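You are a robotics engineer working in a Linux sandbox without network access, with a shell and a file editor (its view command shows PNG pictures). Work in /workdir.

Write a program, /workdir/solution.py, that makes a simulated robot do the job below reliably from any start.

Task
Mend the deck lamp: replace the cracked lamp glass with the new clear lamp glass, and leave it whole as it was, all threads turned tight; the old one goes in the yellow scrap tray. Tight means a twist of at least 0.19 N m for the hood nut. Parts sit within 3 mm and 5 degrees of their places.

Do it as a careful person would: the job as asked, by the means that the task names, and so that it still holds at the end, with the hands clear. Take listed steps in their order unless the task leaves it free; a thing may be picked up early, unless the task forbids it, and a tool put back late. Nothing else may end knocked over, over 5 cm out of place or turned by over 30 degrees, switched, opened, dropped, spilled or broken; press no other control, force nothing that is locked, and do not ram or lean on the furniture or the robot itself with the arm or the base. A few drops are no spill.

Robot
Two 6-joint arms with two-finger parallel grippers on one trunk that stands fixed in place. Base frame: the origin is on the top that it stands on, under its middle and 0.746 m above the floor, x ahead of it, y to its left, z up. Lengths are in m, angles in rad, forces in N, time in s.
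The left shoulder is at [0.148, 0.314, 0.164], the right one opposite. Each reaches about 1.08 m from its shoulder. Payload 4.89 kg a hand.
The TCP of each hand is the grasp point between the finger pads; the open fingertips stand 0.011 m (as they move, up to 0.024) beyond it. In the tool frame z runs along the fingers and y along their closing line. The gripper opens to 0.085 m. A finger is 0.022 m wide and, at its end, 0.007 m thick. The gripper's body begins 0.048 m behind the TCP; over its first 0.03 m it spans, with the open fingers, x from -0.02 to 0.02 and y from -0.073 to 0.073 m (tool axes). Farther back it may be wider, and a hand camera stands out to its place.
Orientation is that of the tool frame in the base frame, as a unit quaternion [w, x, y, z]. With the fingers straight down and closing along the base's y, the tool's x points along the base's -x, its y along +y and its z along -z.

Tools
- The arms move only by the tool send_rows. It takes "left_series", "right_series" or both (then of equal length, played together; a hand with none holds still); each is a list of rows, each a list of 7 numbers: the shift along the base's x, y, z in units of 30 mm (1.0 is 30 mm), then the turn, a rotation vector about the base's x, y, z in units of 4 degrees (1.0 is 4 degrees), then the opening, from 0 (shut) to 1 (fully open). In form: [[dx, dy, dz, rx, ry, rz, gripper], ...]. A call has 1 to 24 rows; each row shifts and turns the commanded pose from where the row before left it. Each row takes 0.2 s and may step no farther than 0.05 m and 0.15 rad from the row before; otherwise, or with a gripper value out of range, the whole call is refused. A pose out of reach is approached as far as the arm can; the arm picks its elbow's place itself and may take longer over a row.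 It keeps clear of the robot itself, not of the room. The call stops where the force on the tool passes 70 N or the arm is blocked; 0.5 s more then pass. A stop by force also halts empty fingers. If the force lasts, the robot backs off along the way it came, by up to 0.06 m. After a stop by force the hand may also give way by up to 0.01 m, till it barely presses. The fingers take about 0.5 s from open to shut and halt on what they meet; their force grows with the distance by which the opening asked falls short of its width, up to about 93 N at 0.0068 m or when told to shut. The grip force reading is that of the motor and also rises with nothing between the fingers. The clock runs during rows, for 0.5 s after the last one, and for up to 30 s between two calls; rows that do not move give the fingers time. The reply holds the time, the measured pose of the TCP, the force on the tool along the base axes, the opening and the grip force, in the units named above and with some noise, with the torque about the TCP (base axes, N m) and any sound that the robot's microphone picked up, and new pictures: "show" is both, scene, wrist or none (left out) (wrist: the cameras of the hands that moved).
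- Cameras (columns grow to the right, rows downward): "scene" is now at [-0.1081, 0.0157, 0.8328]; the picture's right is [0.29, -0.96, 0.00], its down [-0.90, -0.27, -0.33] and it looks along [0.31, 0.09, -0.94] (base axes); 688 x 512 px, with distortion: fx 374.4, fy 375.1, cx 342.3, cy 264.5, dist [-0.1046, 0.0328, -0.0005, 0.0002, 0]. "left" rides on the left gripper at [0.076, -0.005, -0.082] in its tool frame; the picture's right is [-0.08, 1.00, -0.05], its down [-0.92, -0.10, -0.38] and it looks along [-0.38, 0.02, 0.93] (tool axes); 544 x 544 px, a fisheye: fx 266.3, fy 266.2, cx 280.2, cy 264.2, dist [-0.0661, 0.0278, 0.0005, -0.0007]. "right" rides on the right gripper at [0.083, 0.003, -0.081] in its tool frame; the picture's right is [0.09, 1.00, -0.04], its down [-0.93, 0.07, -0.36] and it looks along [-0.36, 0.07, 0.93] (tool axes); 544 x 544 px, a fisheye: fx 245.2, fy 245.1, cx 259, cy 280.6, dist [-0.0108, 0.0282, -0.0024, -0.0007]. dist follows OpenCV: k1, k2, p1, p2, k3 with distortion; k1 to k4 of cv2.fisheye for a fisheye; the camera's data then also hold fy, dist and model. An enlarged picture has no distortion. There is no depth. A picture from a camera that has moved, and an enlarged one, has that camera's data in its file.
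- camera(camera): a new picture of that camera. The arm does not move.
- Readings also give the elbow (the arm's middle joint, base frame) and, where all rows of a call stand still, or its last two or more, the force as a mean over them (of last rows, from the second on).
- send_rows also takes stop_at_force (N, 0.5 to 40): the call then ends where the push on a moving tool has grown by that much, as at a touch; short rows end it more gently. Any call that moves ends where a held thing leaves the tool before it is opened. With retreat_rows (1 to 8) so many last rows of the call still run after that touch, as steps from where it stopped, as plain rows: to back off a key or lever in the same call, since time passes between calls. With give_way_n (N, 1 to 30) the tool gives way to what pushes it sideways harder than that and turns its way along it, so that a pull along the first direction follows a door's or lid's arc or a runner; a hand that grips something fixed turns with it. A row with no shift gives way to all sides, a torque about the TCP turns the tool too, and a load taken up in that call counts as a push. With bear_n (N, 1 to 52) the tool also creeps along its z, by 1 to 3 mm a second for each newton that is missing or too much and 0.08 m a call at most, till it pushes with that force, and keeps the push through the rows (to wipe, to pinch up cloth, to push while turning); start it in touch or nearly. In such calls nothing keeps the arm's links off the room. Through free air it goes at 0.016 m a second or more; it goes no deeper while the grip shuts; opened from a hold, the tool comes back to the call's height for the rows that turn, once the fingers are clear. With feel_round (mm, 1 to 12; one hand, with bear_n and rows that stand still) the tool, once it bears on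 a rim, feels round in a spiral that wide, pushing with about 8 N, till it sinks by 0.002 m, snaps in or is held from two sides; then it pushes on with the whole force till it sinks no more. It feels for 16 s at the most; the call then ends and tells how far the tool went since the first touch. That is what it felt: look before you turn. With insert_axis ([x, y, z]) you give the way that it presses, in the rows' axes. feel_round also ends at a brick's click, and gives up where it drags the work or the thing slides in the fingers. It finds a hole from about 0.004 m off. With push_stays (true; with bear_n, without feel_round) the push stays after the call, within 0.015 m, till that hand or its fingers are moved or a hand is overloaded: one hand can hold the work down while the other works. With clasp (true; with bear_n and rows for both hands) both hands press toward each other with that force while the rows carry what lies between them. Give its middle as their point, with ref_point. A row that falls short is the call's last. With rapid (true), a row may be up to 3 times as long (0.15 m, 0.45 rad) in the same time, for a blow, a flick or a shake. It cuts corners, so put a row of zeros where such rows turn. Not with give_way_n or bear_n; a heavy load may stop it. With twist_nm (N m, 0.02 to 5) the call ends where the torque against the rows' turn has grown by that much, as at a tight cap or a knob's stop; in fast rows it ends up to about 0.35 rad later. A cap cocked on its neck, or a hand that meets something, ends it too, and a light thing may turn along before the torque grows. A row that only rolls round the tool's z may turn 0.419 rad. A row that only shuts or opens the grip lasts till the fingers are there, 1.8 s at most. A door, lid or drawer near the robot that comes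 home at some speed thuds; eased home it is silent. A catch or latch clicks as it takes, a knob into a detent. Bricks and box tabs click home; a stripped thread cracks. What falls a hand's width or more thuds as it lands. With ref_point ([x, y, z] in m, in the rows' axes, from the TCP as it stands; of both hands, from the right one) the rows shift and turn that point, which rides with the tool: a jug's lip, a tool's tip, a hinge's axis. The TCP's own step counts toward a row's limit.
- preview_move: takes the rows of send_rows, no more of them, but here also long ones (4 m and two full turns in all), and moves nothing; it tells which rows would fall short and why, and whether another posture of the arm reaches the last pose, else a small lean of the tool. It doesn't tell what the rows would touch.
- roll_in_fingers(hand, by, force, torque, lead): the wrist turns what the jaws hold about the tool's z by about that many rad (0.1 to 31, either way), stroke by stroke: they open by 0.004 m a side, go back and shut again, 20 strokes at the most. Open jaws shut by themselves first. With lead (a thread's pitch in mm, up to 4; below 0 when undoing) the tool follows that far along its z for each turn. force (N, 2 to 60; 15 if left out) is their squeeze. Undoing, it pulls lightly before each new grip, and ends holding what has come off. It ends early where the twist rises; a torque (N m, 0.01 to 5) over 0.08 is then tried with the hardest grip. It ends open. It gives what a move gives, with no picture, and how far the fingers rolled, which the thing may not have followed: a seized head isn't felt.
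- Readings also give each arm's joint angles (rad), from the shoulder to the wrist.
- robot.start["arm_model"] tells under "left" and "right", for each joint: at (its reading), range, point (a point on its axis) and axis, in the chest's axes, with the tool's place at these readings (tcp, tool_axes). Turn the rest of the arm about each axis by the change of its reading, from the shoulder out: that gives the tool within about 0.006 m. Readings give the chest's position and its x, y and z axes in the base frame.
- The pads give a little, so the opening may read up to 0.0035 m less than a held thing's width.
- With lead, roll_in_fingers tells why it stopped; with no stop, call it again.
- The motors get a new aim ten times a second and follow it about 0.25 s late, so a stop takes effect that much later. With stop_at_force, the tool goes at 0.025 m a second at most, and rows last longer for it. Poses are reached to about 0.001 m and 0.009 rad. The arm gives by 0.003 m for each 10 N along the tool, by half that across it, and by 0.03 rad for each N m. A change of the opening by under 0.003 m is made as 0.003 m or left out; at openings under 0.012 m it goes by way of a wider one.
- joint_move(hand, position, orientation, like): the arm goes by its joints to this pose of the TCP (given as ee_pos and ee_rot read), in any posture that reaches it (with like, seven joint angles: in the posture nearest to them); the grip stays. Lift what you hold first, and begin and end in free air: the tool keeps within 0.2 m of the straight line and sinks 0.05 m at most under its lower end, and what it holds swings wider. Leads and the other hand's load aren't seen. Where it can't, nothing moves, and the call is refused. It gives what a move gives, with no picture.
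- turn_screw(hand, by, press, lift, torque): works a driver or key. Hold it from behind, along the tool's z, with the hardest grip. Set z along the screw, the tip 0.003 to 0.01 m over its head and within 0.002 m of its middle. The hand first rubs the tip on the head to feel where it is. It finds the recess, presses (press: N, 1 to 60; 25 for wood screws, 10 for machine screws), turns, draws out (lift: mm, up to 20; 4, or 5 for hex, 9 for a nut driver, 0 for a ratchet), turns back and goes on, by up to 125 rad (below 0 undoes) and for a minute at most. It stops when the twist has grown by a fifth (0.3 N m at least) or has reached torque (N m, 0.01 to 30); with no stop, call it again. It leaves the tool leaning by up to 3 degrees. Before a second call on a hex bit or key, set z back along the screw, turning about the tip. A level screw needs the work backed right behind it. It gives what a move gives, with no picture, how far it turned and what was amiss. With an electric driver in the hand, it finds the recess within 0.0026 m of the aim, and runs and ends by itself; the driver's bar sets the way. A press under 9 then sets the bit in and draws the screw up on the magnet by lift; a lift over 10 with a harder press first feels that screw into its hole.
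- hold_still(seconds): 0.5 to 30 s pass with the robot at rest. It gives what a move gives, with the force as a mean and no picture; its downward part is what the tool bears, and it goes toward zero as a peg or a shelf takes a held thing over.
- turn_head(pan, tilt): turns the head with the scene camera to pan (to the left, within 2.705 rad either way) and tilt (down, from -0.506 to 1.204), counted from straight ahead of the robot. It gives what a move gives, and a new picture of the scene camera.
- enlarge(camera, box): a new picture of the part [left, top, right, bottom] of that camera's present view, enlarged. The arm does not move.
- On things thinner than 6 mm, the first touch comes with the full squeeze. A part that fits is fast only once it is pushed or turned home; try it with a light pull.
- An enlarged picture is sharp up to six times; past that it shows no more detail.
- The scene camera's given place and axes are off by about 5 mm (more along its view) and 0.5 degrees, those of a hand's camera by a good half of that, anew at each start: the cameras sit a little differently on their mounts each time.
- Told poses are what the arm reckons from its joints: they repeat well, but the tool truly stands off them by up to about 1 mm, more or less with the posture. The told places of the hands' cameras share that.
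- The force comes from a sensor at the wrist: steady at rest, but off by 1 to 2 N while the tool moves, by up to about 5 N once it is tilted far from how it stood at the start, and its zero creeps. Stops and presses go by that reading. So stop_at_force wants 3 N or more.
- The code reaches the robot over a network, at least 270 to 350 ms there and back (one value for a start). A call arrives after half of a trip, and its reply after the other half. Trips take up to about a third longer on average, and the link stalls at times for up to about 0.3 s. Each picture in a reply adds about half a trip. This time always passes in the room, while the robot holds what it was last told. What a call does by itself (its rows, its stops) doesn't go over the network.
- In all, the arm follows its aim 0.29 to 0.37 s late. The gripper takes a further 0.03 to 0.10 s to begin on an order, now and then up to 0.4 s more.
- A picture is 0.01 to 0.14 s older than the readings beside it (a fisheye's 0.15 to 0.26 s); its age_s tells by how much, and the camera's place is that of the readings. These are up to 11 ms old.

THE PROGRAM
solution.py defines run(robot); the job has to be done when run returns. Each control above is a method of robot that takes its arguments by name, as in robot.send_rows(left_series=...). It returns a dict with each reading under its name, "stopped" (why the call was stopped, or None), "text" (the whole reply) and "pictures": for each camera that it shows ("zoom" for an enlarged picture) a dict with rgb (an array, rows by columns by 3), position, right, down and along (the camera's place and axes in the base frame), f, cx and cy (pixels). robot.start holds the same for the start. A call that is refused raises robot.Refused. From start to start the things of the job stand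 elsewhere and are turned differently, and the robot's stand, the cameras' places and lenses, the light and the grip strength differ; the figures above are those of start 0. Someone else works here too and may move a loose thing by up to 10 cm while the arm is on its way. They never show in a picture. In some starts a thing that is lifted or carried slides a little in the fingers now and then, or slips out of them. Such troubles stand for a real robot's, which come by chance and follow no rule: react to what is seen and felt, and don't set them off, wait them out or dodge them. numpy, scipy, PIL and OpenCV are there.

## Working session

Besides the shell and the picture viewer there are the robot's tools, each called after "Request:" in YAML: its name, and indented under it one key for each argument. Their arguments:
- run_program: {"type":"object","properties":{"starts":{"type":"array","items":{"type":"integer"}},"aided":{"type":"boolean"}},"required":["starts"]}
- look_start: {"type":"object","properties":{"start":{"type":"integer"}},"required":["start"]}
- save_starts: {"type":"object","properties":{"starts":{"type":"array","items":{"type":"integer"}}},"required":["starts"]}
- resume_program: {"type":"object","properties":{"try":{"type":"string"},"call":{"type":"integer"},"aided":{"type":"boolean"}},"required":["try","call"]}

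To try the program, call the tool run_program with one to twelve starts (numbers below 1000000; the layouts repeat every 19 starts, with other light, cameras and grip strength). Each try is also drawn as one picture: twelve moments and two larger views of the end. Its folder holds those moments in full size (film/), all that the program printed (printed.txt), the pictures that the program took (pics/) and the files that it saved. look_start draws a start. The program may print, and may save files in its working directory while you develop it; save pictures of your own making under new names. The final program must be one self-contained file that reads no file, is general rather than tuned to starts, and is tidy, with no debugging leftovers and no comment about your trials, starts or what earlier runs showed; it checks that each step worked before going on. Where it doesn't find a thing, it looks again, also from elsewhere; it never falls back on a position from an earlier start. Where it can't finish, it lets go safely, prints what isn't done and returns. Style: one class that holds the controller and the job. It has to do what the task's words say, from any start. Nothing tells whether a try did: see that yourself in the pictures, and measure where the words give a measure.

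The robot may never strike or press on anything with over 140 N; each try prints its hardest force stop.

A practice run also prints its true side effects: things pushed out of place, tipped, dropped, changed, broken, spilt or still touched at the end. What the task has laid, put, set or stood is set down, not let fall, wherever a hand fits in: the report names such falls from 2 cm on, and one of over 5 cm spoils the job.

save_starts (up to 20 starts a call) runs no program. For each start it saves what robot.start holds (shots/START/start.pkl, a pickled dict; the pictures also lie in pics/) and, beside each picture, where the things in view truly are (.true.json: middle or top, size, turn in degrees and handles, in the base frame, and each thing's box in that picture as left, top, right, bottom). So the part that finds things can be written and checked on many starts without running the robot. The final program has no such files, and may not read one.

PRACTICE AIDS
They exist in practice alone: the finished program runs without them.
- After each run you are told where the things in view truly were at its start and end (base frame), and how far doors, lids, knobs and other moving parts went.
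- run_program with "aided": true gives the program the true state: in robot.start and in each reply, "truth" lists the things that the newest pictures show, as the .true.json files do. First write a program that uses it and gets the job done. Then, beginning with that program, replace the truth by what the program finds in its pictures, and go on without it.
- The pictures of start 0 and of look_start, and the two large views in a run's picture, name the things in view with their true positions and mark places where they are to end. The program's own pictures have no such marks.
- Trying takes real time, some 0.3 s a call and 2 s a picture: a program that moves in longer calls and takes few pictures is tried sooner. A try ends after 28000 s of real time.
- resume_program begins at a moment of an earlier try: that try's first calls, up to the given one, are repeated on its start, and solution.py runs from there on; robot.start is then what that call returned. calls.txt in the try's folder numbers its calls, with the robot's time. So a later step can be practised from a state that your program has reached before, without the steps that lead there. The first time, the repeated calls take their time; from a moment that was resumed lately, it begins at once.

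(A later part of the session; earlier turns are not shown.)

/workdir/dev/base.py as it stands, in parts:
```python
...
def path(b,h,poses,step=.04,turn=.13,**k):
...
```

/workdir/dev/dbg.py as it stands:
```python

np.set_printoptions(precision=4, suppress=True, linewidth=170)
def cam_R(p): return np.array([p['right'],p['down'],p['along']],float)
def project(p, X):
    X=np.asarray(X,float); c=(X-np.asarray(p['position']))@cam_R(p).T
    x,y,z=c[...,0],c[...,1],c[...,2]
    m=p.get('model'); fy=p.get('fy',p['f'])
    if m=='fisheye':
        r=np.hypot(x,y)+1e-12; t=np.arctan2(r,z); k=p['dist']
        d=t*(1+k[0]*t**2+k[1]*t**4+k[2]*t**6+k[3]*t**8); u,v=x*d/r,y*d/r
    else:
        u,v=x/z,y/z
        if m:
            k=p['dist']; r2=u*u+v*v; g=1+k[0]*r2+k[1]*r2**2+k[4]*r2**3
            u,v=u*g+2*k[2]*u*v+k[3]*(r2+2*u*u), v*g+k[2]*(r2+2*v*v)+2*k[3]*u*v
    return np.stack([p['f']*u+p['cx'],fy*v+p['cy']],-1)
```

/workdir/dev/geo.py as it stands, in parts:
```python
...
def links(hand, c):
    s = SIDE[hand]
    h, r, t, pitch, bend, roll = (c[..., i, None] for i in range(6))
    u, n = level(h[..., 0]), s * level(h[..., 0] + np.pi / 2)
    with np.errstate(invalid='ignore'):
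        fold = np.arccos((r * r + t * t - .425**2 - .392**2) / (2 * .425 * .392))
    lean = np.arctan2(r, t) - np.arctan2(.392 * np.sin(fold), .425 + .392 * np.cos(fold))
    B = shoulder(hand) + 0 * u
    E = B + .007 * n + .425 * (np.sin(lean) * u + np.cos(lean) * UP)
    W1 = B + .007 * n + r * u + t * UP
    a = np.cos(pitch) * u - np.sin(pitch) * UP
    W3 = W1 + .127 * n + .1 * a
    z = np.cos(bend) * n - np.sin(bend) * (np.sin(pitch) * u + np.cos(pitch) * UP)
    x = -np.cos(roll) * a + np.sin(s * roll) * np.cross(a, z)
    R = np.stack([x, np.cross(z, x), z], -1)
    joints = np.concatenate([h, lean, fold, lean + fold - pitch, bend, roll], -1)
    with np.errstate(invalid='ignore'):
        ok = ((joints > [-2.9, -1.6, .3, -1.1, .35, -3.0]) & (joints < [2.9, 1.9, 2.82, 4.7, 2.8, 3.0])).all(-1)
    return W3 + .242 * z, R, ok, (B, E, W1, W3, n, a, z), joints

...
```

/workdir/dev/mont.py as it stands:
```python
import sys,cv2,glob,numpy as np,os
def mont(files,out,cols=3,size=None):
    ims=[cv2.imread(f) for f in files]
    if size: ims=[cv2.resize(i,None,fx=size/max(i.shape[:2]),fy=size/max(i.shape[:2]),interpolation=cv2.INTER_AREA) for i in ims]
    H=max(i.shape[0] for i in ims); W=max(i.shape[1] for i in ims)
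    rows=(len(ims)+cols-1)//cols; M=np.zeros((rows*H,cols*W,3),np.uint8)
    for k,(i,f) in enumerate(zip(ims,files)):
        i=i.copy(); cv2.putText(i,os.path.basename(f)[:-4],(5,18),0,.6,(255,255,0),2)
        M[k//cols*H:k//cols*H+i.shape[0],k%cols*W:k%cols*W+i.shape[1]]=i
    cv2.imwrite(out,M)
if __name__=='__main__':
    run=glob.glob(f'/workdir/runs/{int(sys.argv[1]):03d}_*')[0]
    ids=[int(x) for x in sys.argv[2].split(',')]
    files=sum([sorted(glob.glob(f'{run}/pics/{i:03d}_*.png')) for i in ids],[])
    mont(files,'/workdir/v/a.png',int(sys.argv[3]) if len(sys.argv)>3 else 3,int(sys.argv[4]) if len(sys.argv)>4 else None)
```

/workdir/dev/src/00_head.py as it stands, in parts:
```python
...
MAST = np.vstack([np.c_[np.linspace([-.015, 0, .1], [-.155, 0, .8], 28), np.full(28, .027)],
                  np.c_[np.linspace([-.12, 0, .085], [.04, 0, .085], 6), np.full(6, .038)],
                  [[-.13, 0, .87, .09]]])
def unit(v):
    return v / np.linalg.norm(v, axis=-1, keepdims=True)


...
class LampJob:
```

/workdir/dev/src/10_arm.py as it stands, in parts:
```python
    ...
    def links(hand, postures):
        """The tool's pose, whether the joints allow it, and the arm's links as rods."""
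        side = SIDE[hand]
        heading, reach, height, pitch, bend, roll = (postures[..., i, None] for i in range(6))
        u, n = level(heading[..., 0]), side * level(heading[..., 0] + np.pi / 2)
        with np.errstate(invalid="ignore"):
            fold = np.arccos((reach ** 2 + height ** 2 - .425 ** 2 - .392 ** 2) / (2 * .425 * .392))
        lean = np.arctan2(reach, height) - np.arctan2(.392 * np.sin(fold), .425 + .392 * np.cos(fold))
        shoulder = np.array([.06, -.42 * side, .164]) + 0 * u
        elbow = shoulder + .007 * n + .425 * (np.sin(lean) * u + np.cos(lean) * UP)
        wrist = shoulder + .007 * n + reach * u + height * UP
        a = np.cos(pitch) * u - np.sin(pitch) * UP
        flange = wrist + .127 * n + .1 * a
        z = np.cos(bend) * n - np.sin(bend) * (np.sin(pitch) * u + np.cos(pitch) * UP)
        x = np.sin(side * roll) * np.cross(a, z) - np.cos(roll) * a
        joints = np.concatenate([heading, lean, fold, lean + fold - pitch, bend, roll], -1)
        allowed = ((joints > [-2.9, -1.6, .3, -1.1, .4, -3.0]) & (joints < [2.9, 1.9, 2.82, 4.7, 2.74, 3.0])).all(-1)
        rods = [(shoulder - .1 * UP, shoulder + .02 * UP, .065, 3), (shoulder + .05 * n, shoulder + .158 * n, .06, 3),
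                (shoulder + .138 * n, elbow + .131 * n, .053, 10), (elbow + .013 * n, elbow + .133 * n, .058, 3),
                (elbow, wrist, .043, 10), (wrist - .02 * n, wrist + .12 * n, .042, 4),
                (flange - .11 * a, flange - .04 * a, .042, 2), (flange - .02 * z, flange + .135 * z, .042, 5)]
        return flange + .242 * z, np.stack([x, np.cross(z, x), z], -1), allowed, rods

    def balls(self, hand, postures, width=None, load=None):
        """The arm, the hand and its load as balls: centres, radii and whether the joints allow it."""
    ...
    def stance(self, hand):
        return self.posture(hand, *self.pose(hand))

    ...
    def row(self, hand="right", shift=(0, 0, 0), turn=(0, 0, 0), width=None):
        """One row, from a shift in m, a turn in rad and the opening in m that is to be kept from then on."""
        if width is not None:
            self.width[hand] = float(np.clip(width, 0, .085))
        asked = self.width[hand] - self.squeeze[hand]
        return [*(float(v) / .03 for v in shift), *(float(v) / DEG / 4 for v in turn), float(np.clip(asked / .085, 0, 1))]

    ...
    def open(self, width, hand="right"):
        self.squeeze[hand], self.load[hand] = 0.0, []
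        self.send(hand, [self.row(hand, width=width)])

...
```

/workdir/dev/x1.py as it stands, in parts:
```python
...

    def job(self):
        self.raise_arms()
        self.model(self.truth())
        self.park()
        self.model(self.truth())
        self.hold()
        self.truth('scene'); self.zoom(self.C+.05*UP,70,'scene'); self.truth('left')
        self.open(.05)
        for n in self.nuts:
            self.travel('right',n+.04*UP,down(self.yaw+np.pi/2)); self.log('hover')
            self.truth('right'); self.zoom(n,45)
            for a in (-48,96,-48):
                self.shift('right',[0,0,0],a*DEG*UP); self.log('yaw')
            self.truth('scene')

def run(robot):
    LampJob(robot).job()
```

```bash
cd /workdir; for d in $(ls -d runs/013*); do echo $d; cut -c1-260 $d/printed.txt; done
```

```text
runs/013_start11
[2.5] raised left p=[0.3073 0.2817 0.5917] yaw=-0.0 F=[-0.2 -0.2 -0.4] T=[0.03, -0.02, 0.0] w=0.0852 g=0.1 stop=None
[6.5] raised right p=[ 0.3594 -0.2862  0.542 ] yaw=0.0 F=[-0.6  0.6  0.9] T=[-0.08, -0.07, -0.01] w=0.0852 g=0.1 stop=None
     truth clear lamp glass [0.199, 0.217, 0.032] y-83.0 t0 | lamp hood [0.15, 0.027, 0.144] y-93.0 t0 | hood nut [0.153, 0.087, 0.134] y-93.0 t0 | hood nut [0.147, -0.033, 0.134] y-93.0 t0 | cracked lamp glass [0.15, 0.027, 0.079] y-93.0 t0
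[12.2] parked left p=[-0.2067  0.3232  0.5921] yaw=-132.0 F=[-0.6 -0.2  0.1] T=[0.03, -0.09, 0.0] w=0.0852 g=0.1 stop=None
     truth clear lamp glass [0.199, 0.217, 0.032] y-83.0 t0 | lamp hood [0.15, 0.027, 0.144] y-93.0 t0 | hood nut [0.153, 0.087, 0.134] y-93.0 t0 | hood nut [0.147, -0.033, 0.134] y-93.0 t0 | cracked lamp glass [0.15, 0.027, 0.079] y-93.0 t0
hold [140.706   52.9141 214.7007] 0.025749159248191263
Traceback (most recent call last):
  File "solution.py", line 361, in run
    LampJob(robot).job()
    ~~~~~~~~~~~~~~~~~~^^
  File "solution.py", line 350, in job
    self.hold()
    ~~~~~~~~~^^
  File "solution.py", line 337, in hold
    self.travel('left',p+.012*UP,R); self.log('prehold','left')
    ~~~~~~~~~~~^^^^^^^^^^^^^^^^^^^^
  File "solution.py", line 246, in travel
    raise RuntimeError(f"the {hand} arm did not get where it was sent")
RuntimeError: the left arm did not get where it was sent
runs/013_start6
[2.9] raised left p=[0.3085 0.2839 0.5911] yaw=0.0 F=[0.4 0.1 0. ] T=[0.01, 0.08, -0.02] w=0.0852 g=0.0 stop=None
[8.0] raised right p=[ 0.3594 -0.2859  0.5417] yaw=-0.0 F=[-0.1  0.1  0.2] T=[-0.03, -0.03, -0.01] w=0.0852 g=0.1 stop=None
     truth clear lamp glass [0.172, 0.339, 0.04] y-89.0 t0 | lamp hood [0.134, 0.138, 0.158] y-89.0 t0 | hood nut [0.133, 0.201, 0.147] y-89.0 t0 | hood nut [0.135, 0.076, 0.147] y-89.0 t0 | cracked lamp glass [0.134, 0.138, 0.089] y-89.0 t0
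[13.6] parked left p=[-0.2062  0.3227  0.5917] yaw=-131.8 F=[ 0.5  0.1 -0.2] T=[0.02, 0.06, -0.03] w=0.0852 g=0.1 stop=None
     truth clear lamp glass [0.172, 0.339, 0.04] y-89.0 t0 | lamp hood [0.134, 0.138, 0.158] y-89.0 t0 | hood nut [0.133, 0.201, 0.147] y-89.0 t0 | hood nut [0.135, 0.076, 0.147] y-89.0 t0 | cracked lamp glass [0.134, 0.138, 0.089] y-89.0 t0
hold [162.8625  59.5602 182.8974] 0.02798243747329794
[24.2] prehold left p=[0.0603 0.1607 0.0704] yaw=-23.7 F=[ 0.  -0.5  1.5] T=[0.05, 0.05, 0.06] w=0.0 g=38.9 stop=None
   >> left hand out of reach, approached as far as the arm can: row 7 (row 7: the arm would meet the robot's body; short by 0.003 m and 0.017 rad)
[26.0] zero left p=[0.0603 0.1608 0.0704] yaw=-24.0 F=[-0.06 -0.5   1.58] T=[0.05, 0.05, 0.07] w=0.0 g=38.2 stop=None
[30.3] touch left p=[0.0603 0.1608 0.0704] yaw=-24.0 F=[ 0.  -0.5  1.6] T=[0.06, 0.06, 0.08] w=0.0 g=38.5 stop=None
   planned [0.0622 0.1601 0.0557]
[32.1] press left p=[0.0603 0.1608 0.0704] yaw=-24.0 F=[-0.14 -0.46  1.58] T=[0.08, 0.07, 0.11] w=0.0 g=38.5 stop=None
[35.2] press left p=[0.0603 0.1608 0.0704] yaw=-24.0 F=[-0.13 -0.42  1.56] T=[0.04, 0.06, 0.05] w=0.0 g=38.7 stop=None
[38.3] press left p=[0.0603 0.1608 0.0704] yaw=-24.0 F=[-0.12 -0.46  1.54] T=[0.05, 0.04, 0.1] w=0.0 g=38.6 stop=None
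     truth clear lamp glass [0.172, 0.339, 0.04] y-89.0 t0 | lamp hood [0.134, 0.138, 0.158] y-89.0 t0 | hood nut [0.133, 0.201, 0.147] y-89.0 t0 | hood nut [0.135, 0.076, 0.147] y-89.0 t0 | cracked lamp glass [0.134, 0.138, 0.089] y-89.0 t0 | deck lamp [0.134
     truth clear lamp glass [0.172, 0.339, 0.04] y-89.0 t0 | lamp hood [0.134, 0.138, 0.158] y-89.0 t0 | hood nut [0.133, 0.201, 0.147] y-89.0 t0 | hood nut [0.135, 0.076, 0.147] y-89.0 t0 | cracked lamp glass [0.134, 0.138, 0.089] y-89.0 t0 | deck lamp [0.134
[47.0] hover right p=[0.1352 0.0762 0.1932] yaw=90.9 F=[ 0.  -0.2  0.5] T=[0.04, -0.02, 0.0] w=0.0504 g=0.1 stop=None
     truth clear lamp glass [0.172, 0.339, 0.04] y-89.0 t0 | lamp hood [0.134, 0.138, 0.158] y-89.0 t0 | hood nut [0.133, 0.201, 0.147] y-89.0 t0 | hood nut [0.135, 0.076, 0.147] y-89.0 t0 | cracked lamp glass [0.134, 0.138, 0.089] y-89.0 t0 | deck lamp [0.134
[50.4] yaw right p=[0.1354 0.0762 0.1932] yaw=42.9 F=[-0.2 -0.5  0. ] T=[0.08, -0.06, -0.02] w=0.0504 g=0.1 stop=None
[54.3] yaw right p=[0.1355 0.0762 0.193 ] yaw=139.0 F=[ 0.3 -0.1  0.2] T=[0.02, 0.02, -0.01] w=0.0504 g=0.0 stop=None
[56.7] yaw right p=[0.1356 0.0762 0.1935] yaw=91.0 F=[ 0.3 -0.5 -0.5] T=[0.09, 0.03, -0.01] w=0.0504 g=0.0 stop=None
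     truth clear lamp glass [0.172, 0.339, 0.04] y-89.0 t0 | lamp hood [0.134, 0.138, 0.158] y-89.0 t0 | hood nut [0.133, 0.201, 0.147] y-89.0 t0 | hood nut [0.135, 0.076, 0.147] y-89.0 t0 | cracked lamp glass [0.134, 0.138, 0.089] y-89.0 t0 | deck lamp [0.134
[59.9] hover right p=[0.1324 0.2014 0.1935] yaw=91.1 F=[-0.3  0.1  0.2] T=[0.01, -0.05, 0.01] w=0.0504 g=0.1 stop=None
     truth clear lamp glass [0.172, 0.339, 0.04] y-89.0 t0 | lamp hood [0.134, 0.138, 0.158] y-89.0 t0 | hood nut [0.133, 0.201, 0.147] y-89.0 t0 | hood nut [0.135, 0.076, 0.147] y-89.0 t0 | cracked lamp glass [0.134, 0.138, 0.089] y-89.0 t0 | deck lamp [0.134
[63.3] yaw right p=[0.1324 0.2012 0.1934] yaw=43.1 F=[ 0.4 -0.2  0.2] T=[0.04, 0.05, 0.01] w=0.0504 g=0.0 stop=None
[67.1] yaw right p=[0.1325 0.2013 0.1938] yaw=139.1 F=[-0.3 -0.5  0.2] T=[0.09, -0.07, -0.01] w=0.0504 g=0.1 stop=None
[69.6] yaw right p=[0.1325 0.2013 0.1937] yaw=91.1 F=[-0.1 -0.3 -0.3] T=[0.04, -0.04, -0.02] w=0.0504 g=0.0 stop=None
     truth clear lamp glass [0.172, 0.339, 0.04] y-89.0 t0 | lamp hood [0.134, 0.138, 0.158] y-89.0 t0 | hood nut [0.133, 0.201, 0.147] y-89.0 t0 | hood nut [0.135, 0.076, 0.147] y-89.0 t0 | cracked lamp glass [0.134, 0.138, 0.089] y-89.0 t0 | deck lamp [0.134
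```

```bash
cd /workdir; ls runs/013_start6/pics | grep png | tr '\n' ' '; cut -c1-200 runs/013_start11/calls.txt; python3 dev/mont.py 13 1 >/dev/null 2>&1; python3 - <<'E'
import sys; sys.path.insert(0,'/workdir/dev')
from mont import mont; import glob
f=sorted(glob.glob('/workdir/runs/013_start6/pics/*.png'))[4:]
mont(f[:9],'/workdir/v/a.png',3,600)
E
```

```text
000_left.png 000_right.png 000_scene.png 004_scene.png 007_scene.png 022_scene.png 023_zoom.png 024_left.png 028_right.png 029_zoom.png 034_scene.png 036_right.png 037_zoom.png 043_scene.png 1 2.5 s send_rows
2 6.5 s send_rows
3 6.9 s camera
4 12.2 s send_rows
5 12.5 s camera
6 14.8 s send_rows
7 20.7 s send_rows
8 24.5 s send_rows
9 25.8 s send_rows
10 27.0 s send_rows
```

View /workdir/v/a.png

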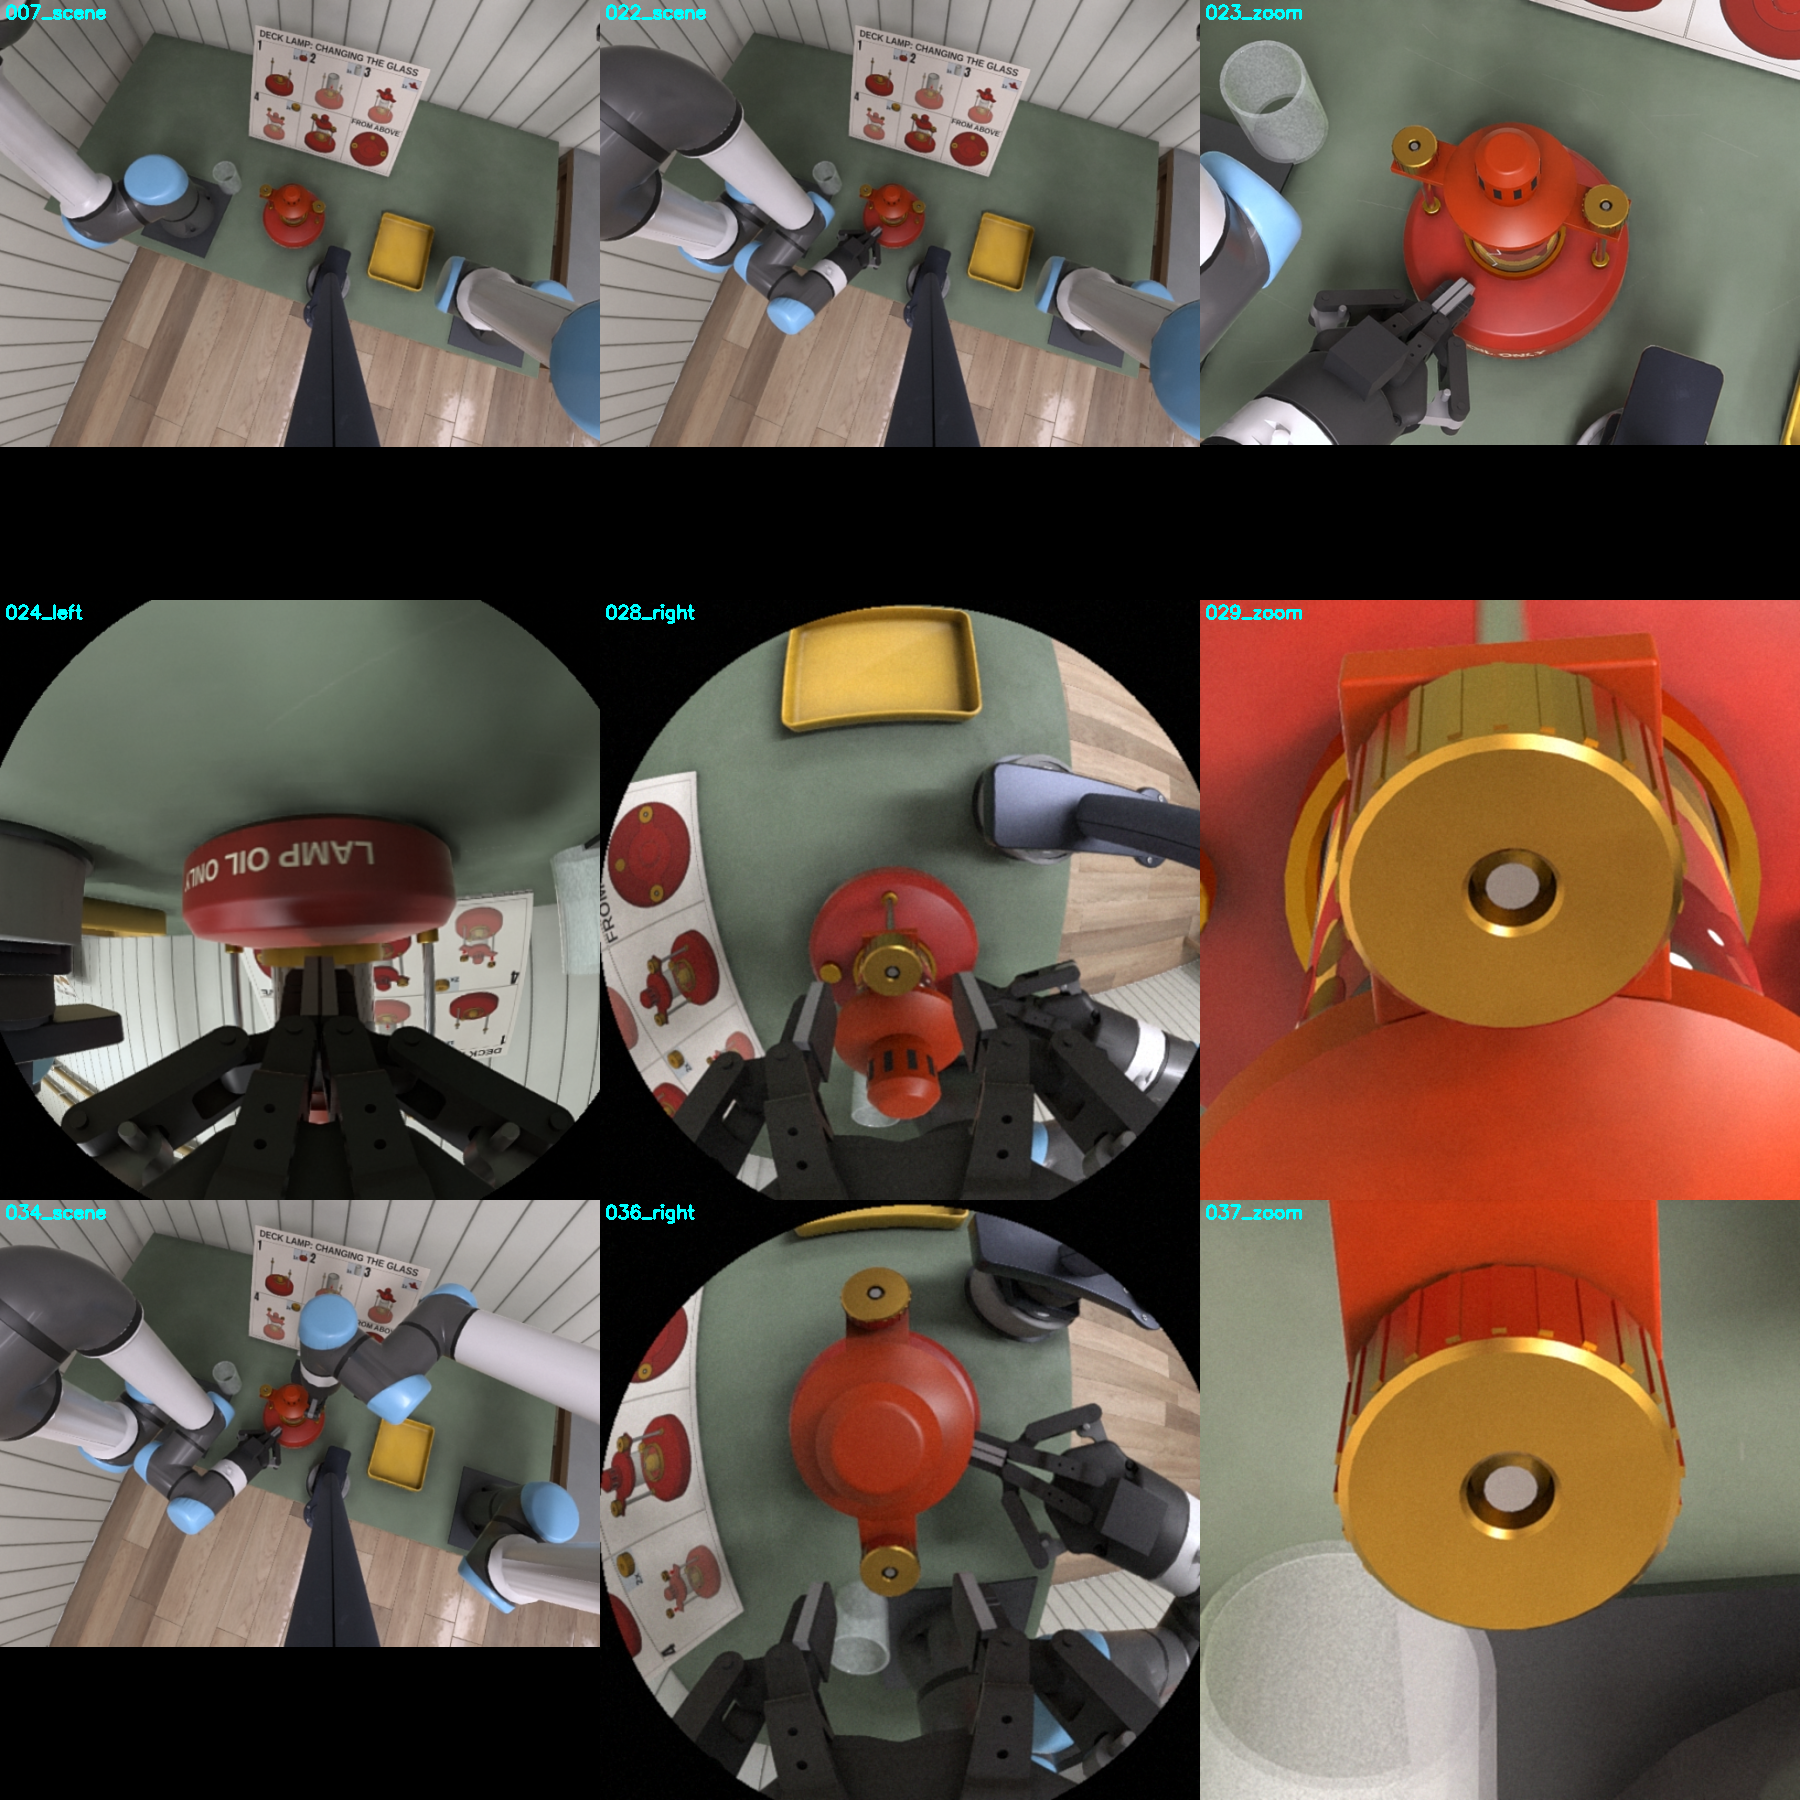

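```bash
cd /workdir/dev; cat runs 2>/dev/null; sed -n 1,14p ../runs/013_start6/calls.txt; python3 - <<'E'
s=open('x1.py').read()
i=s.index('    def job(self):')
open('x_base.py','w').write(s[:i])
open('x2.py','w').write('''
    def job(self):
        import pickle,re
        out=[]
        c0=self.stance('left'); print(c0)
        for k in range(260):
            d=self.random.normal(size=6)*[.3,.06,.08,.7,.3,1.0]
            cs=c0+np.linspace(0,1,25)[:,None]*d
            cs[:,4]=np.clip(cs[:,4],.3,2.8); cs[:,5]=np.clip(cs[:,5],-3,3)
            if np.hypot(cs[:,1],cs[:,2]).min()<.122: continue
            p,R=self.links('left',cs)[:2]
            turns = Rotation.from_matrix(R[1:] @ R[:-1].transpose(0, 2, 1)).as_rotvec()
            rows=[self.row('left',a,b) for a,b in zip(np.diff(p,axis=0),turns)]
            r=self.robot.preview_move(left_series=rows)
            out.append((cs,r['text']))
            if k<12: print(r['text'])
        pickle.dump((out,self.stance('right')),open('probe.pkl','wb'))

def run(robot):
    LampJob(robot).job()
''')
E
cat src/00_head.py src/10_arm.py x_base.py x2.py dbg.py > ../solution.py
```

```text
1 2.9 s send_rows
2 8.0 s send_rows
3 8.4 s camera
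4 13.6 s send_rows
5 13.9 s camera
6 16.0 s send_rows
7 21.8 s send_rows
8 24.2 s send_rows
9 26.0 s send_rows
10 30.3 s send_rows
11 32.1 s send_rows
12 33.4 s send_rows
13 35.2 s send_rows
14 36.5 s send_rows
```

Request:
resume_program:
  try: "013_start6"
  call: 9

```text
start 6: the program ran to its end; ended at 102 s after 215 calls; force stops 0; side effects: none; picture: runs/014_start6/film.png
truly, at the start (base frame, m): clear lamp glass middle [0.172, 0.339, 0.04], turned -89.0 degrees; lamp hood middle [0.134, 0.138, 0.158], turned -89.0 degrees; hood nut middle [0.133, 0.201, 0.147], turned -89.0 degrees; hood nut middle [0.135, 0.076, 0.147], turned -89.0 degrees; cracked lamp glass middle [0.134, 0.138, 0.089], turned -89.0 degrees; yellow scrap tray top [0.138, -0.152, 0.0], turned -89.0 degrees; leaflet middle [0.433, 0.142, 0.13], turned -89.0 degrees; deck lamp middle [0.134, 0.138, 0.075], turned -89.0 degrees
truly, at the end (base frame, m): clear lamp glass middle [0.172, 0.339, 0.04], turned -89.0 degrees; lamp hood middle [0.134, 0.138, 0.158], turned -89.0 degrees; hood nut middle [0.133, 0.201, 0.147], turned -89.0 degrees; hood nut middle [0.135, 0.076, 0.147], turned -89.0 degrees; cracked lamp glass middle [0.134, 0.138, 0.089], turned -89.0 degrees; yellow scrap tray top [0.138, -0.152, 0.0], turned -89.0 degrees; deck lamp middle [0.134, 0.138, 0.075], turned -89.0 degrees; scrap tray middle [0.138, -0.152, 0.012], turned -89.0 degrees; leaflet middle [0.433, 0.142, 0.13], turned -89.0 degrees
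[-1.858   0.1458  0.0283 -0.0215  2.6026  1.4853]
every row is in reach
left hand would fall short: row 24 (row 24: the arm would meet the robot's body; short by 0.007 m and 0.035 rad; no clear posture reaches the last pose from here; it does with the tool turned by [-0.157, -0.157, -0.122] rad about the base axes)
left hand would fall short: row 1, 2, 3, 4, 5, 6, 7, 8, 9, 10, 11, 12, 13, 14, 15, 16, 17, 18, 19, 20, 21, 22, 23, 24 (row 1: the arm would meet the robot's body; short by 0.01 m and 0.035 rad; no clear posture reaches the last pose from here; it does with the tool turned by [0.244, -0.035, 0.105] rad about the base axes)
every row is in reach
left hand would fall short: row 1, 2, 3, 4, 5, 6, 7, 8, 9, 10, 11, 12, 13, 14, 15, 16, 17, 18, 19, 20, 21, 22, 23, 24 (row 1: the arm would meet the robot's body; short by 0.003 m and 0.035 rad; another posture of the arm reaches the last pose)
left hand would fall short: row 2, 3, 4, 5, 6, 7, 8, 9, 10, 11, 12, 13, 14 (row 2: the arm would meet the robot's body; short by 0.004 m and 0.0 rad; no clear posture reaches the last pose from here; it does with the tool turned by [0.14, 0.105, 0.192] rad about the base axes)
left hand would fall short: row 7, 8, 9, 10, 11, 19, 20, 21, 22, 23, 24 (row 7: the arm would meet the robot's body; short by 0.009 m and 0.035 rad; no clear posture reaches the last pose from here)
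every row is in reach
every row is in reach
every row is in reach
left hand would fall short: row 1, 2, 3, 4, 5, 6, 7, 8, 9, 10, 11, 12, 13, 14, 15, 16, 17, 18, 19, 20, 21, 22, 23, 24 (row 1: the arm would meet the robot's body; short by 0.008 m and 0.017 rad; another posture of the arm reaches the last pose)
every row is in reach
```

```bash
cd /workdir/dev; cat > fit_self.py <<'E'
import pickle,re,numpy as np,sys
exec(open('src/00_head.py').read()+open('src/10_arm.py').read())
np.set_printoptions(precision=4,suppress=True,linewidth=170)
C=[];Y=[]
for f in sys.argv[1:]:
    out,cr=pickle.load(open(f,'rb'))
    for cs,t in out:
        bad=set()
        if 'fall short' in t:
            if "robot's body" not in t: print(t); continue
            bad=set(map(int,re.search(r'short: row ([\d, ]+)\(',t).group(1).replace(',',' ').split()))
        for i in range(1,25): C.append(cs[i]); Y.append(i in bad)
C=np.array(C);Y=np.array(Y); print(len(Y),Y.mean())
J=LampJob(); J.width={'left':0}; J.load={'left':[]}
P,r,ok=J.balls('left',C,0,[])
np.savez('self.npz',C=C,Y=Y,P=P,r=r)
# greedy: pair features that are only ever small among the bad
F={}
S=P.shape[1]
for i in range(S):
    for j in range(i+1,S): F[(i,j)]=np.linalg.norm(P[:,i]-P[:,j],axis=-1)-r[i]-r[j]
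    F[(i,'z')]=P[:,i,2]-r[i]
    F[(i,'mast')]=(cdist(P[:,i],MAST[:,:3])-MAST[:,3]).min(1)-r[i]
    F[(i,'foot')]=np.linalg.norm(P[:,i]-[.06,.42,0.02],axis=-1)-r[i]
F['reach']=np.hypot(C[:,1],C[:,2]); F['bend']=-C[:,4]
left=Y.copy()
for _ in range(10):
    best=None
    for k,v in F.items():
        th=np.sort(v[~Y])[8]; n=(left&(v<th)).sum()
        if best is None or n>best[0]: best=(n,k,th)
    print(best,left.sum()); left&=~(F[best[1]]<best[2])
E
python3 fit_self.py ../runs/014_start6/probe.pkl
```

```text
5160 0.3050387596899225
(np.int64(127), (2, 34), np.float64(0.11737715298081103)) 1574
(np.int64(62), (2, 20), np.float64(0.25629302142086025)) 1447
(np.int64(52), (1, 33), np.float64(0.0738616107975921)) 1385
(np.int64(50), (49, 'mast'), np.float64(0.015812358292173628)) 1333
(np.int64(31), (19, 'mast'), np.float64(0.0169839454561925)) 1283
(np.int64(24), (9, 43), np.float64(0.17506346910375703)) 1252
(np.int64(18), (32, 45), np.float64(0.10496338027705043)) 1228
(np.int64(14), (34, 'mast'), np.float64(0.06595029603079927)) 1210
(np.int64(13), (0, 38), np.float64(0.08271632112303956)) 1196
(np.int64(11), (9, 10), np.float64(-0.05877777777777783)) 1183
```

```bash
cd /workdir/dev; cat > fit_self.py <<'E'
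import pickle,re,numpy as np,sys
exec(open('src/00_head.py').read()+open('src/10_arm.py').read())
np.set_printoptions(precision=4,suppress=True,linewidth=170)
C=[];Y=[];first=[]
for f in sys.argv[1:]:
    out,cr=pickle.load(open(f,'rb'))
    for cs,t in out:
        bad=set()
        if 'fall short' in t:
            bad=set(map(int,re.search(r'short: row ([\d, ]+)\(',t).group(1).replace(',',' ').split()))
        for i in range(1,25):
            C.append(cs[i]); Y.append(i in bad)
            if i in bad: first.append((i,cs[i],cs[i]-cs[0])); break
C=np.array(C);Y=np.array(Y); print(len(Y),Y.sum())
J=LampJob(); J.width={'left':0}; J.load={'left':[]}
P,r,ok=J.balls('left',C,0,[])
F={}
S=P.shape[1]
for i in range(S):
    for j in range(i+1,S): F[(i,j)]=np.linalg.norm(P[:,i]-P[:,j],axis=-1)-r[i]-r[j]
    F[(i,'z')]=P[:,i,2]-r[i]
    F[(i,'y')]=P[:,i,1]-r[i]
    F[(i,'mast')]=(cdist(P[:,i],MAST[:,:3])-MAST[:,3]).min(1)-r[i]
    F[(i,'foot')]=np.linalg.norm(P[:,i]-[.06,.42,0.02],axis=-1)-r[i]
F['reach']=np.hypot(C[:,1],C[:,2]); F['bend']=-C[:,4]
left=Y.copy()
for _ in range(10):
    best=[]
    for k,v in F.items():
        th=np.sort(v[~Y])[3]; n=(left&(v<th)).sum(); best.append((int(n),k,round(float(th),4)))
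    best.sort(key=lambda b:-b[0]); print(best[:4],left.sum()); best=best[0]; left&=~(F[best[1]]<best[2])
D=np.array([f[2] for f in first if f[0]<=2]); print(len(D),(D/np.array([.3,.06,.08,.7,.3,1.0])*24).mean(0))
for f in first:
    if f[0]>2: print(f[0],f[1])
E
python3 fit_self.py ../runs/014_start6/probe.pkl | head -70
```

```text
3390 94
[(6, (51, 'mast'), 0.0007), (5, (52, 'mast'), -0.0021), (4, (50, 'mast'), -0.0003), (3, (43, 'y'), 0.0266)] 94
[(2, (2, 36), 0.1449), (2, (2, 37), 0.1217), (2, (7, 37), 0.1237), (2, (8, 38), 0.1332)] 88
[(2, (11, 'y'), 0.1863), (2, (11, 'mast'), 0.1605), (2, (12, 'y'), 0.1547), (2, (12, 'mast'), 0.1282)] 86
[(2, (42, 'mast'), 0.0087), (2, (43, 'y'), 0.0266), (2, (44, 'y'), 0.0318), (1, (12, 45), 0.2331)] 84
[(1, (12, 45), 0.2331), (1, (13, 45), 0.2535), (1, (14, 43), 0.2456), (1, (14, 44), 0.2255)] 82
[(1, (16, 'mast'), 0.0616), (1, (17, 'mast'), 0.0617), (1, (18, 26), 0.2316), (1, (19, 'mast'), 0.0785)] 81
[(1, (18, 26), 0.2316), (1, (23, 27), 0.0882), (1, (26, 28), 0.0011), (1, (26, 29), 0.0044)] 80
[(1, (18, 26), 0.2316), (1, (23, 27), 0.0882), (1, (26, 28), 0.0011), (1, (26, 29), 0.0044)] 80
[(1, (18, 26), 0.2316), (1, (23, 27), 0.0882), (1, (26, 28), 0.0011), (1, (26, 29), 0.0044)] 80
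[(1, (18, 26), 0.2316), (1, (23, 27), 0.0882), (1, (26, 28), 0.0011), (1, (26, 29), 0.0044)] 80
68 [ 0.0244 -0.3547 -0.3358 -0.4338 -0.033  -0.1039]
24 [-1.4668  0.2026 -0.028  -0.9073  2.4156  1.5266]
7 [-1.9152  0.1435  0.0466  0.2834  2.4924  1.9269]
19 [-1.8464  0.2409  0.0403 -0.3724  2.5129  0.6215]
23 [-1.9407  0.2363 -0.0048 -0.5149  2.6744  2.4738]
3 [-1.832   0.1401  0.0425  0.042   2.6342  1.6309]
5 [-1.7901  0.1451  0.0236  0.2181  2.5224  1.3633]
17 [-1.8292  0.2439 -0.0163  0.2662  2.5611  1.8861]
15 [-1.9297  0.2415  0.0121 -0.5558  2.6405  1.461 ]
18 [-1.5873  0.1744  0.0618 -2.002   2.6612  1.4662]
4 [-1.7849  0.1485  0.025  -0.1878  2.593   1.482 ]
23 [-1.372   0.1815 -0.0889  1.3381  2.489   0.6425]
18 [-1.6928  0.2073 -0.0373 -0.3382  2.8     2.0245]
17 [-1.8099  0.1952 -0.0333 -0.7549  2.4185  1.5721]
22 [-1.7076  0.2428 -0.0074  0.0389  2.4086  0.4071]
19 [-1.4004  0.235  -0.0802 -0.0997  2.684   0.8829]
24 [-1.7942  0.1927 -0.0791 -0.3229  2.681   1.4674]
24 [-1.7153  0.2392  0.1734  0.0462  2.8     2.3933]
5 [-1.8049  0.1382  0.0513  0.0288  2.6327  1.5996]
22 [-1.7758  0.2094  0.157  -0.4712  2.3649  1.5352]
11 [-1.7347  0.2064  0.0552 -0.4721  2.2373  1.442 ]
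13 [-1.827   0.2392  0.0209 -0.3824  2.6398  2.1005]
15 [-1.7481  0.1626  0.1708  0.9551  2.4589  2.0626]
23 [-1.6677  0.2677  0.079  -0.2823  2.8     1.1839]
23 [-1.7134  0.1907  0.1034 -1.6336  2.8     0.4815]
7 [-1.8636  0.1425  0.0408  0.1448  2.6621  0.9749]
6 [-1.9861  0.1477  0.0319  0.3605  2.5892  1.7407]
```

```bash
cd /workdir/dev; cat >> fit_self.py <<'E'
print('-----')
c0=out[0][0][0]; sc=np.array([.3,.06,.08,.7,.3,1.0])
X=(C-c0)/sc; near=np.linalg.norm(X,axis=1)<.7
Xn=np.c_[X[near],np.ones(near.sum())]; y=Y[near]*2-1.
from scipy.optimize import minimize
w=minimize(lambda w: np.logaddexp(0,-y*(Xn@w)).sum()+1e-4*w@w,np.zeros(7)).x
print(near.sum(),((Xn@w>0)!=(y>0)).sum(),w/np.linalg.norm(w[:6]), 'per unit',w[:6]/sc/np.linalg.norm(w[:6]))
res=[]
for k,v in F.items():
    g=np.linalg.lstsq(Xn,v[near],rcond=None)[0]
    if np.linalg.norm(g[:6])>1e-4: res.append((round(float(-unit(g[:6])@unit(w[:6])),3),k,round(float(g[6]),3)))
print(sorted(res,key=lambda r:-r[0])[:15])
def joints(c):
    fold=np.arccos((c[...,1]**2+c[...,2]**2-.425**2-.392**2)/(2*.425*.392)); lean=np.arctan2(c[...,1],c[...,2])-np.arctan2(.392*np.sin(fold),.425+.392*np.cos(fold))
    return np.degrees(np.stack([c[...,0],lean,fold,lean+fold-c[...,3],c[...,4],c[...,5]],-1))
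print(joints(c0))
for f in first:
    if f[0]>2: print(f[0],joints(f[1]).round(1),J.links('left',f[1])[0])
print(joints(C[~Y]).max(0))
E
python3 fit_self.py ../runs/014_start6/probe.pkl | sed -n '/-----/,$p'
```

```text
-----
1208 87 [ 0.128  -0.9579 -0.2535 -0.0056 -0.0076 -0.0406 -0.2115] per unit [  0.4268 -15.9652  -3.1689  -0.008   -0.0253  -0.0406]
[(0.992, (3, 22), 0.206), (0.992, (3, 23), 0.169), (0.992, (3, 24), 0.135), (0.992, (3, 25), 0.104), (0.992, (3, 26), 0.078), (0.992, (3, 27), 0.06), (0.992, (3, 28), 0.052), (0.992, (3, 29), 0.06), (0.992, (3, 30), 0.048), (0.992, (3, 31), 0.05), (0.992, (3, 32), 0.066), (0.992, (4, 22), 0.218), (0.992, (4, 23), 0.183), (0.992, (4, 24), 0.15), (0.992, (4, 25), 0.121)]
[-106.4572   11.8486  159.5706  172.6518  149.1178   85.1013]
24 [-84.   31.2 151.4 234.5 138.4  87.5] [0.1473 0.0362 0.1159]
7 [-109.7    4.8  159.2  147.8  142.8  110.4] [0.0483 0.2132 0.0422]
19 [-105.8   15.2  145.5  182.   144.    35.6] [0.0144 0.032  0.1081]
23 [-111.2   25.5  146.7  201.7  153.2  141.7] [0.0002 0.0388 0.1135]
3 [-105.     6.   159.9  163.5  150.9   93.4] [0.0742 0.1729 0.0849]
5 [-102.6   13.6  159.8  160.9  144.5   78.1] [0.0754 0.199  0.0289]
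17 [-104.8   28.5  145.5  158.7  146.7  108.1] [ 0.048   0.1072 -0.0066]
15 [-110.6   21.7  145.9  199.4  151.3   83.7] [-0.0029  0.0295  0.1301]
18 [-90.9   3.4 154.2 272.3 152.5  84. ] [0.1367 0.1845 0.3634]
4 [-102.3   13.3  159.3  183.3  148.6   84.9] [0.0734 0.1404 0.0837]
23 [-78.6  49.3 151.7 124.4 142.6  36.8] [ 0.1293  0.3711 -0.0561]
18 [-97.   33.7 150.5 203.5 160.4 116. ] [0.1133 0.0825 0.0834]
17 [-103.7   32.8  152.3  228.4  138.6   90.1] [0.0166 0.0418 0.0826]
22 [-97.8  26.3 145.7 169.8 138.   23.3] [ 0.0595  0.0805 -0.0091]
19 [-80.2  43.7 144.9 194.3 153.8  50.6] [ 0.2004  0.0939 -0.0126]
24 [-102.8   45.7  150.8  215.   153.6   84.1] [0.0694 0.088  0.0146]
24 [-98.3  -8.9 137.8 126.3 160.4 137.1] [0.1047 0.0746 0.2518]
5 [-103.4    2.5  159.7  160.6  150.8   91.7] [0.0808 0.1737 0.0945]
22 [-101.7  -11.5  142.9  158.4  135.5   88. ] [0.0214 0.0445 0.2153]
11 [-99.4   8.6 150.  185.7 128.2  82.6] [0.0131 0.0407 0.0952]
13 [-104.7   19.5  146.1  187.5  151.3  120.3] [0.0405 0.0371 0.1142]
15 [-100.2  -22.1  146.8   70.   140.9  118.2] [0.096  0.3163 0.165 ]
23 [-95.6   9.8 140.3 166.3 160.4  67.8] [0.1162 0.0263 0.193 ]
23 [-98.2  -4.8 149.5 238.3 160.4  27.6] [0.1154 0.144  0.3723]
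7 [-106.8    6.9  159.6  158.2  152.5   55.9] [0.0722 0.1809 0.0799]
6 [-113.8   10.6  159.2  149.2  148.4   99.7] [0.0466 0.2112 0.0418]
[-59.0883  53.3386 162.9403 267.066  160.4282 171.8873]
```

```bash
cd /workdir/dev; sed -i 's/\[2.9, 1.9, 2.82, 4.7, 2.8, 3.0\]/[2.9, 1.9, 2.76, 4.7, 2.72, 3.0]/' geo.py; sed -i 's/\[2.9, 1.9, 2.82, 4.7, 2.74, 3.0\]/[2.9, 1.9, 2.76, 4.7, 2.72, 3.0]/' src/10_arm.py; python3 t_hold2.py left right "(42,66,90,114,138)" | sed 's/np.int64//g'
```

```text
0 work ok True -0.01 ((41), (1)) [176.  72. 292.] 0.02 ((26), (0)) [-120.   22.  133.  102.  148.   36.]
1 work ok True 0.001 ((47), (4)) [171.  59.   7.] 0.031 ((45), (14)) [-98.  17. 156. 174. 149. -97.]
2 work ok True 0.0 ((47), (4)) [165.  60. 173.] 0.029 ((41), (12)) [-104.   19.  158.  179.  150.   95.]
3 work ok True 0.001 ((50), (4)) [148.  63. 205.] 0.03 ((50), (3)) [-99.  43. 157. 237. 145.  21.]
4 work ok True 0.002 ((50), (4)) [181.  66.  35.] 0.028 ((41), (14)) [-105.   15.  145.  127.  152.  -89.]
5 work ok True -0.0 ((50), (4)) [149.  51. 210.] 0.02 ((41), (8)) [-91.  27. 158. 217. 132.  16.]
6 work ok True 0.002 ((47), (4)) [179.  67. 215.] 0.026 ((41), (12)) [-107.   16.  144.  126.  152.   93.]
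7 work ok True -0.001 ((47), (4)) [146.  54. 210.] 0.022 ((45), (1)) [-91.  34. 158. 229. 133.  11.]
8 work ok True 0.001 ((50), (4)) [ 30.  51. 161.] 0.026 ((50), (7)) [ -20.    8.  135.  105.   54. -124.]
10 work ok True -0.002 ((47), (4)) [ 24.  47. 155.] 0.021 ((41), (8)) [ -24.   10.  131.  105.   57. -118.]
11 work ok True 0.002 ((50), (4)) [144.  52. 222.] 0.022 ((46), (10)) [-87.  32. 158. 228. 128.  -4.]
12 work ok True -0.002 ((47), (4)) [178.  71.  40.] 0.021 ((29), (0)) [-107.   19.  147.  128.  155.  -90.]
13 work ok True 0.002 ((50), (4)) [167.  61. 179.] 0.026 ((29), (0)) [-106.   18.  158.  170.  151.   97.]
14 work ok True -0.001 ((50), (4)) [170.  65.  86.] 0.023 ((29), (0)) [-106.   22.  156.  167.  154. -164.]
15 work ok True -0.001 ((50), (4)) [179.  72. 234.] 0.024 ((29), (0)) [-112.   18.  141.  112.  152.   86.]
16 work ok True -0.001 ((50), (4)) [175.  71. 294.] 0.025 ((48), (14)) [-116.   19.  141.  115.  152.   25.]
17 work ok True 0.002 ((50), (4)) [168.  57.   0.] 0.033 ((47), (3)) [-99.  18. 157. 179. 147. -95.]
18 work ok True 0.002 ((50), (4)) [164.  58. 176.] 0.032 ((47), (3)) [-103.   20.  158.  183.  148.   89.]
```

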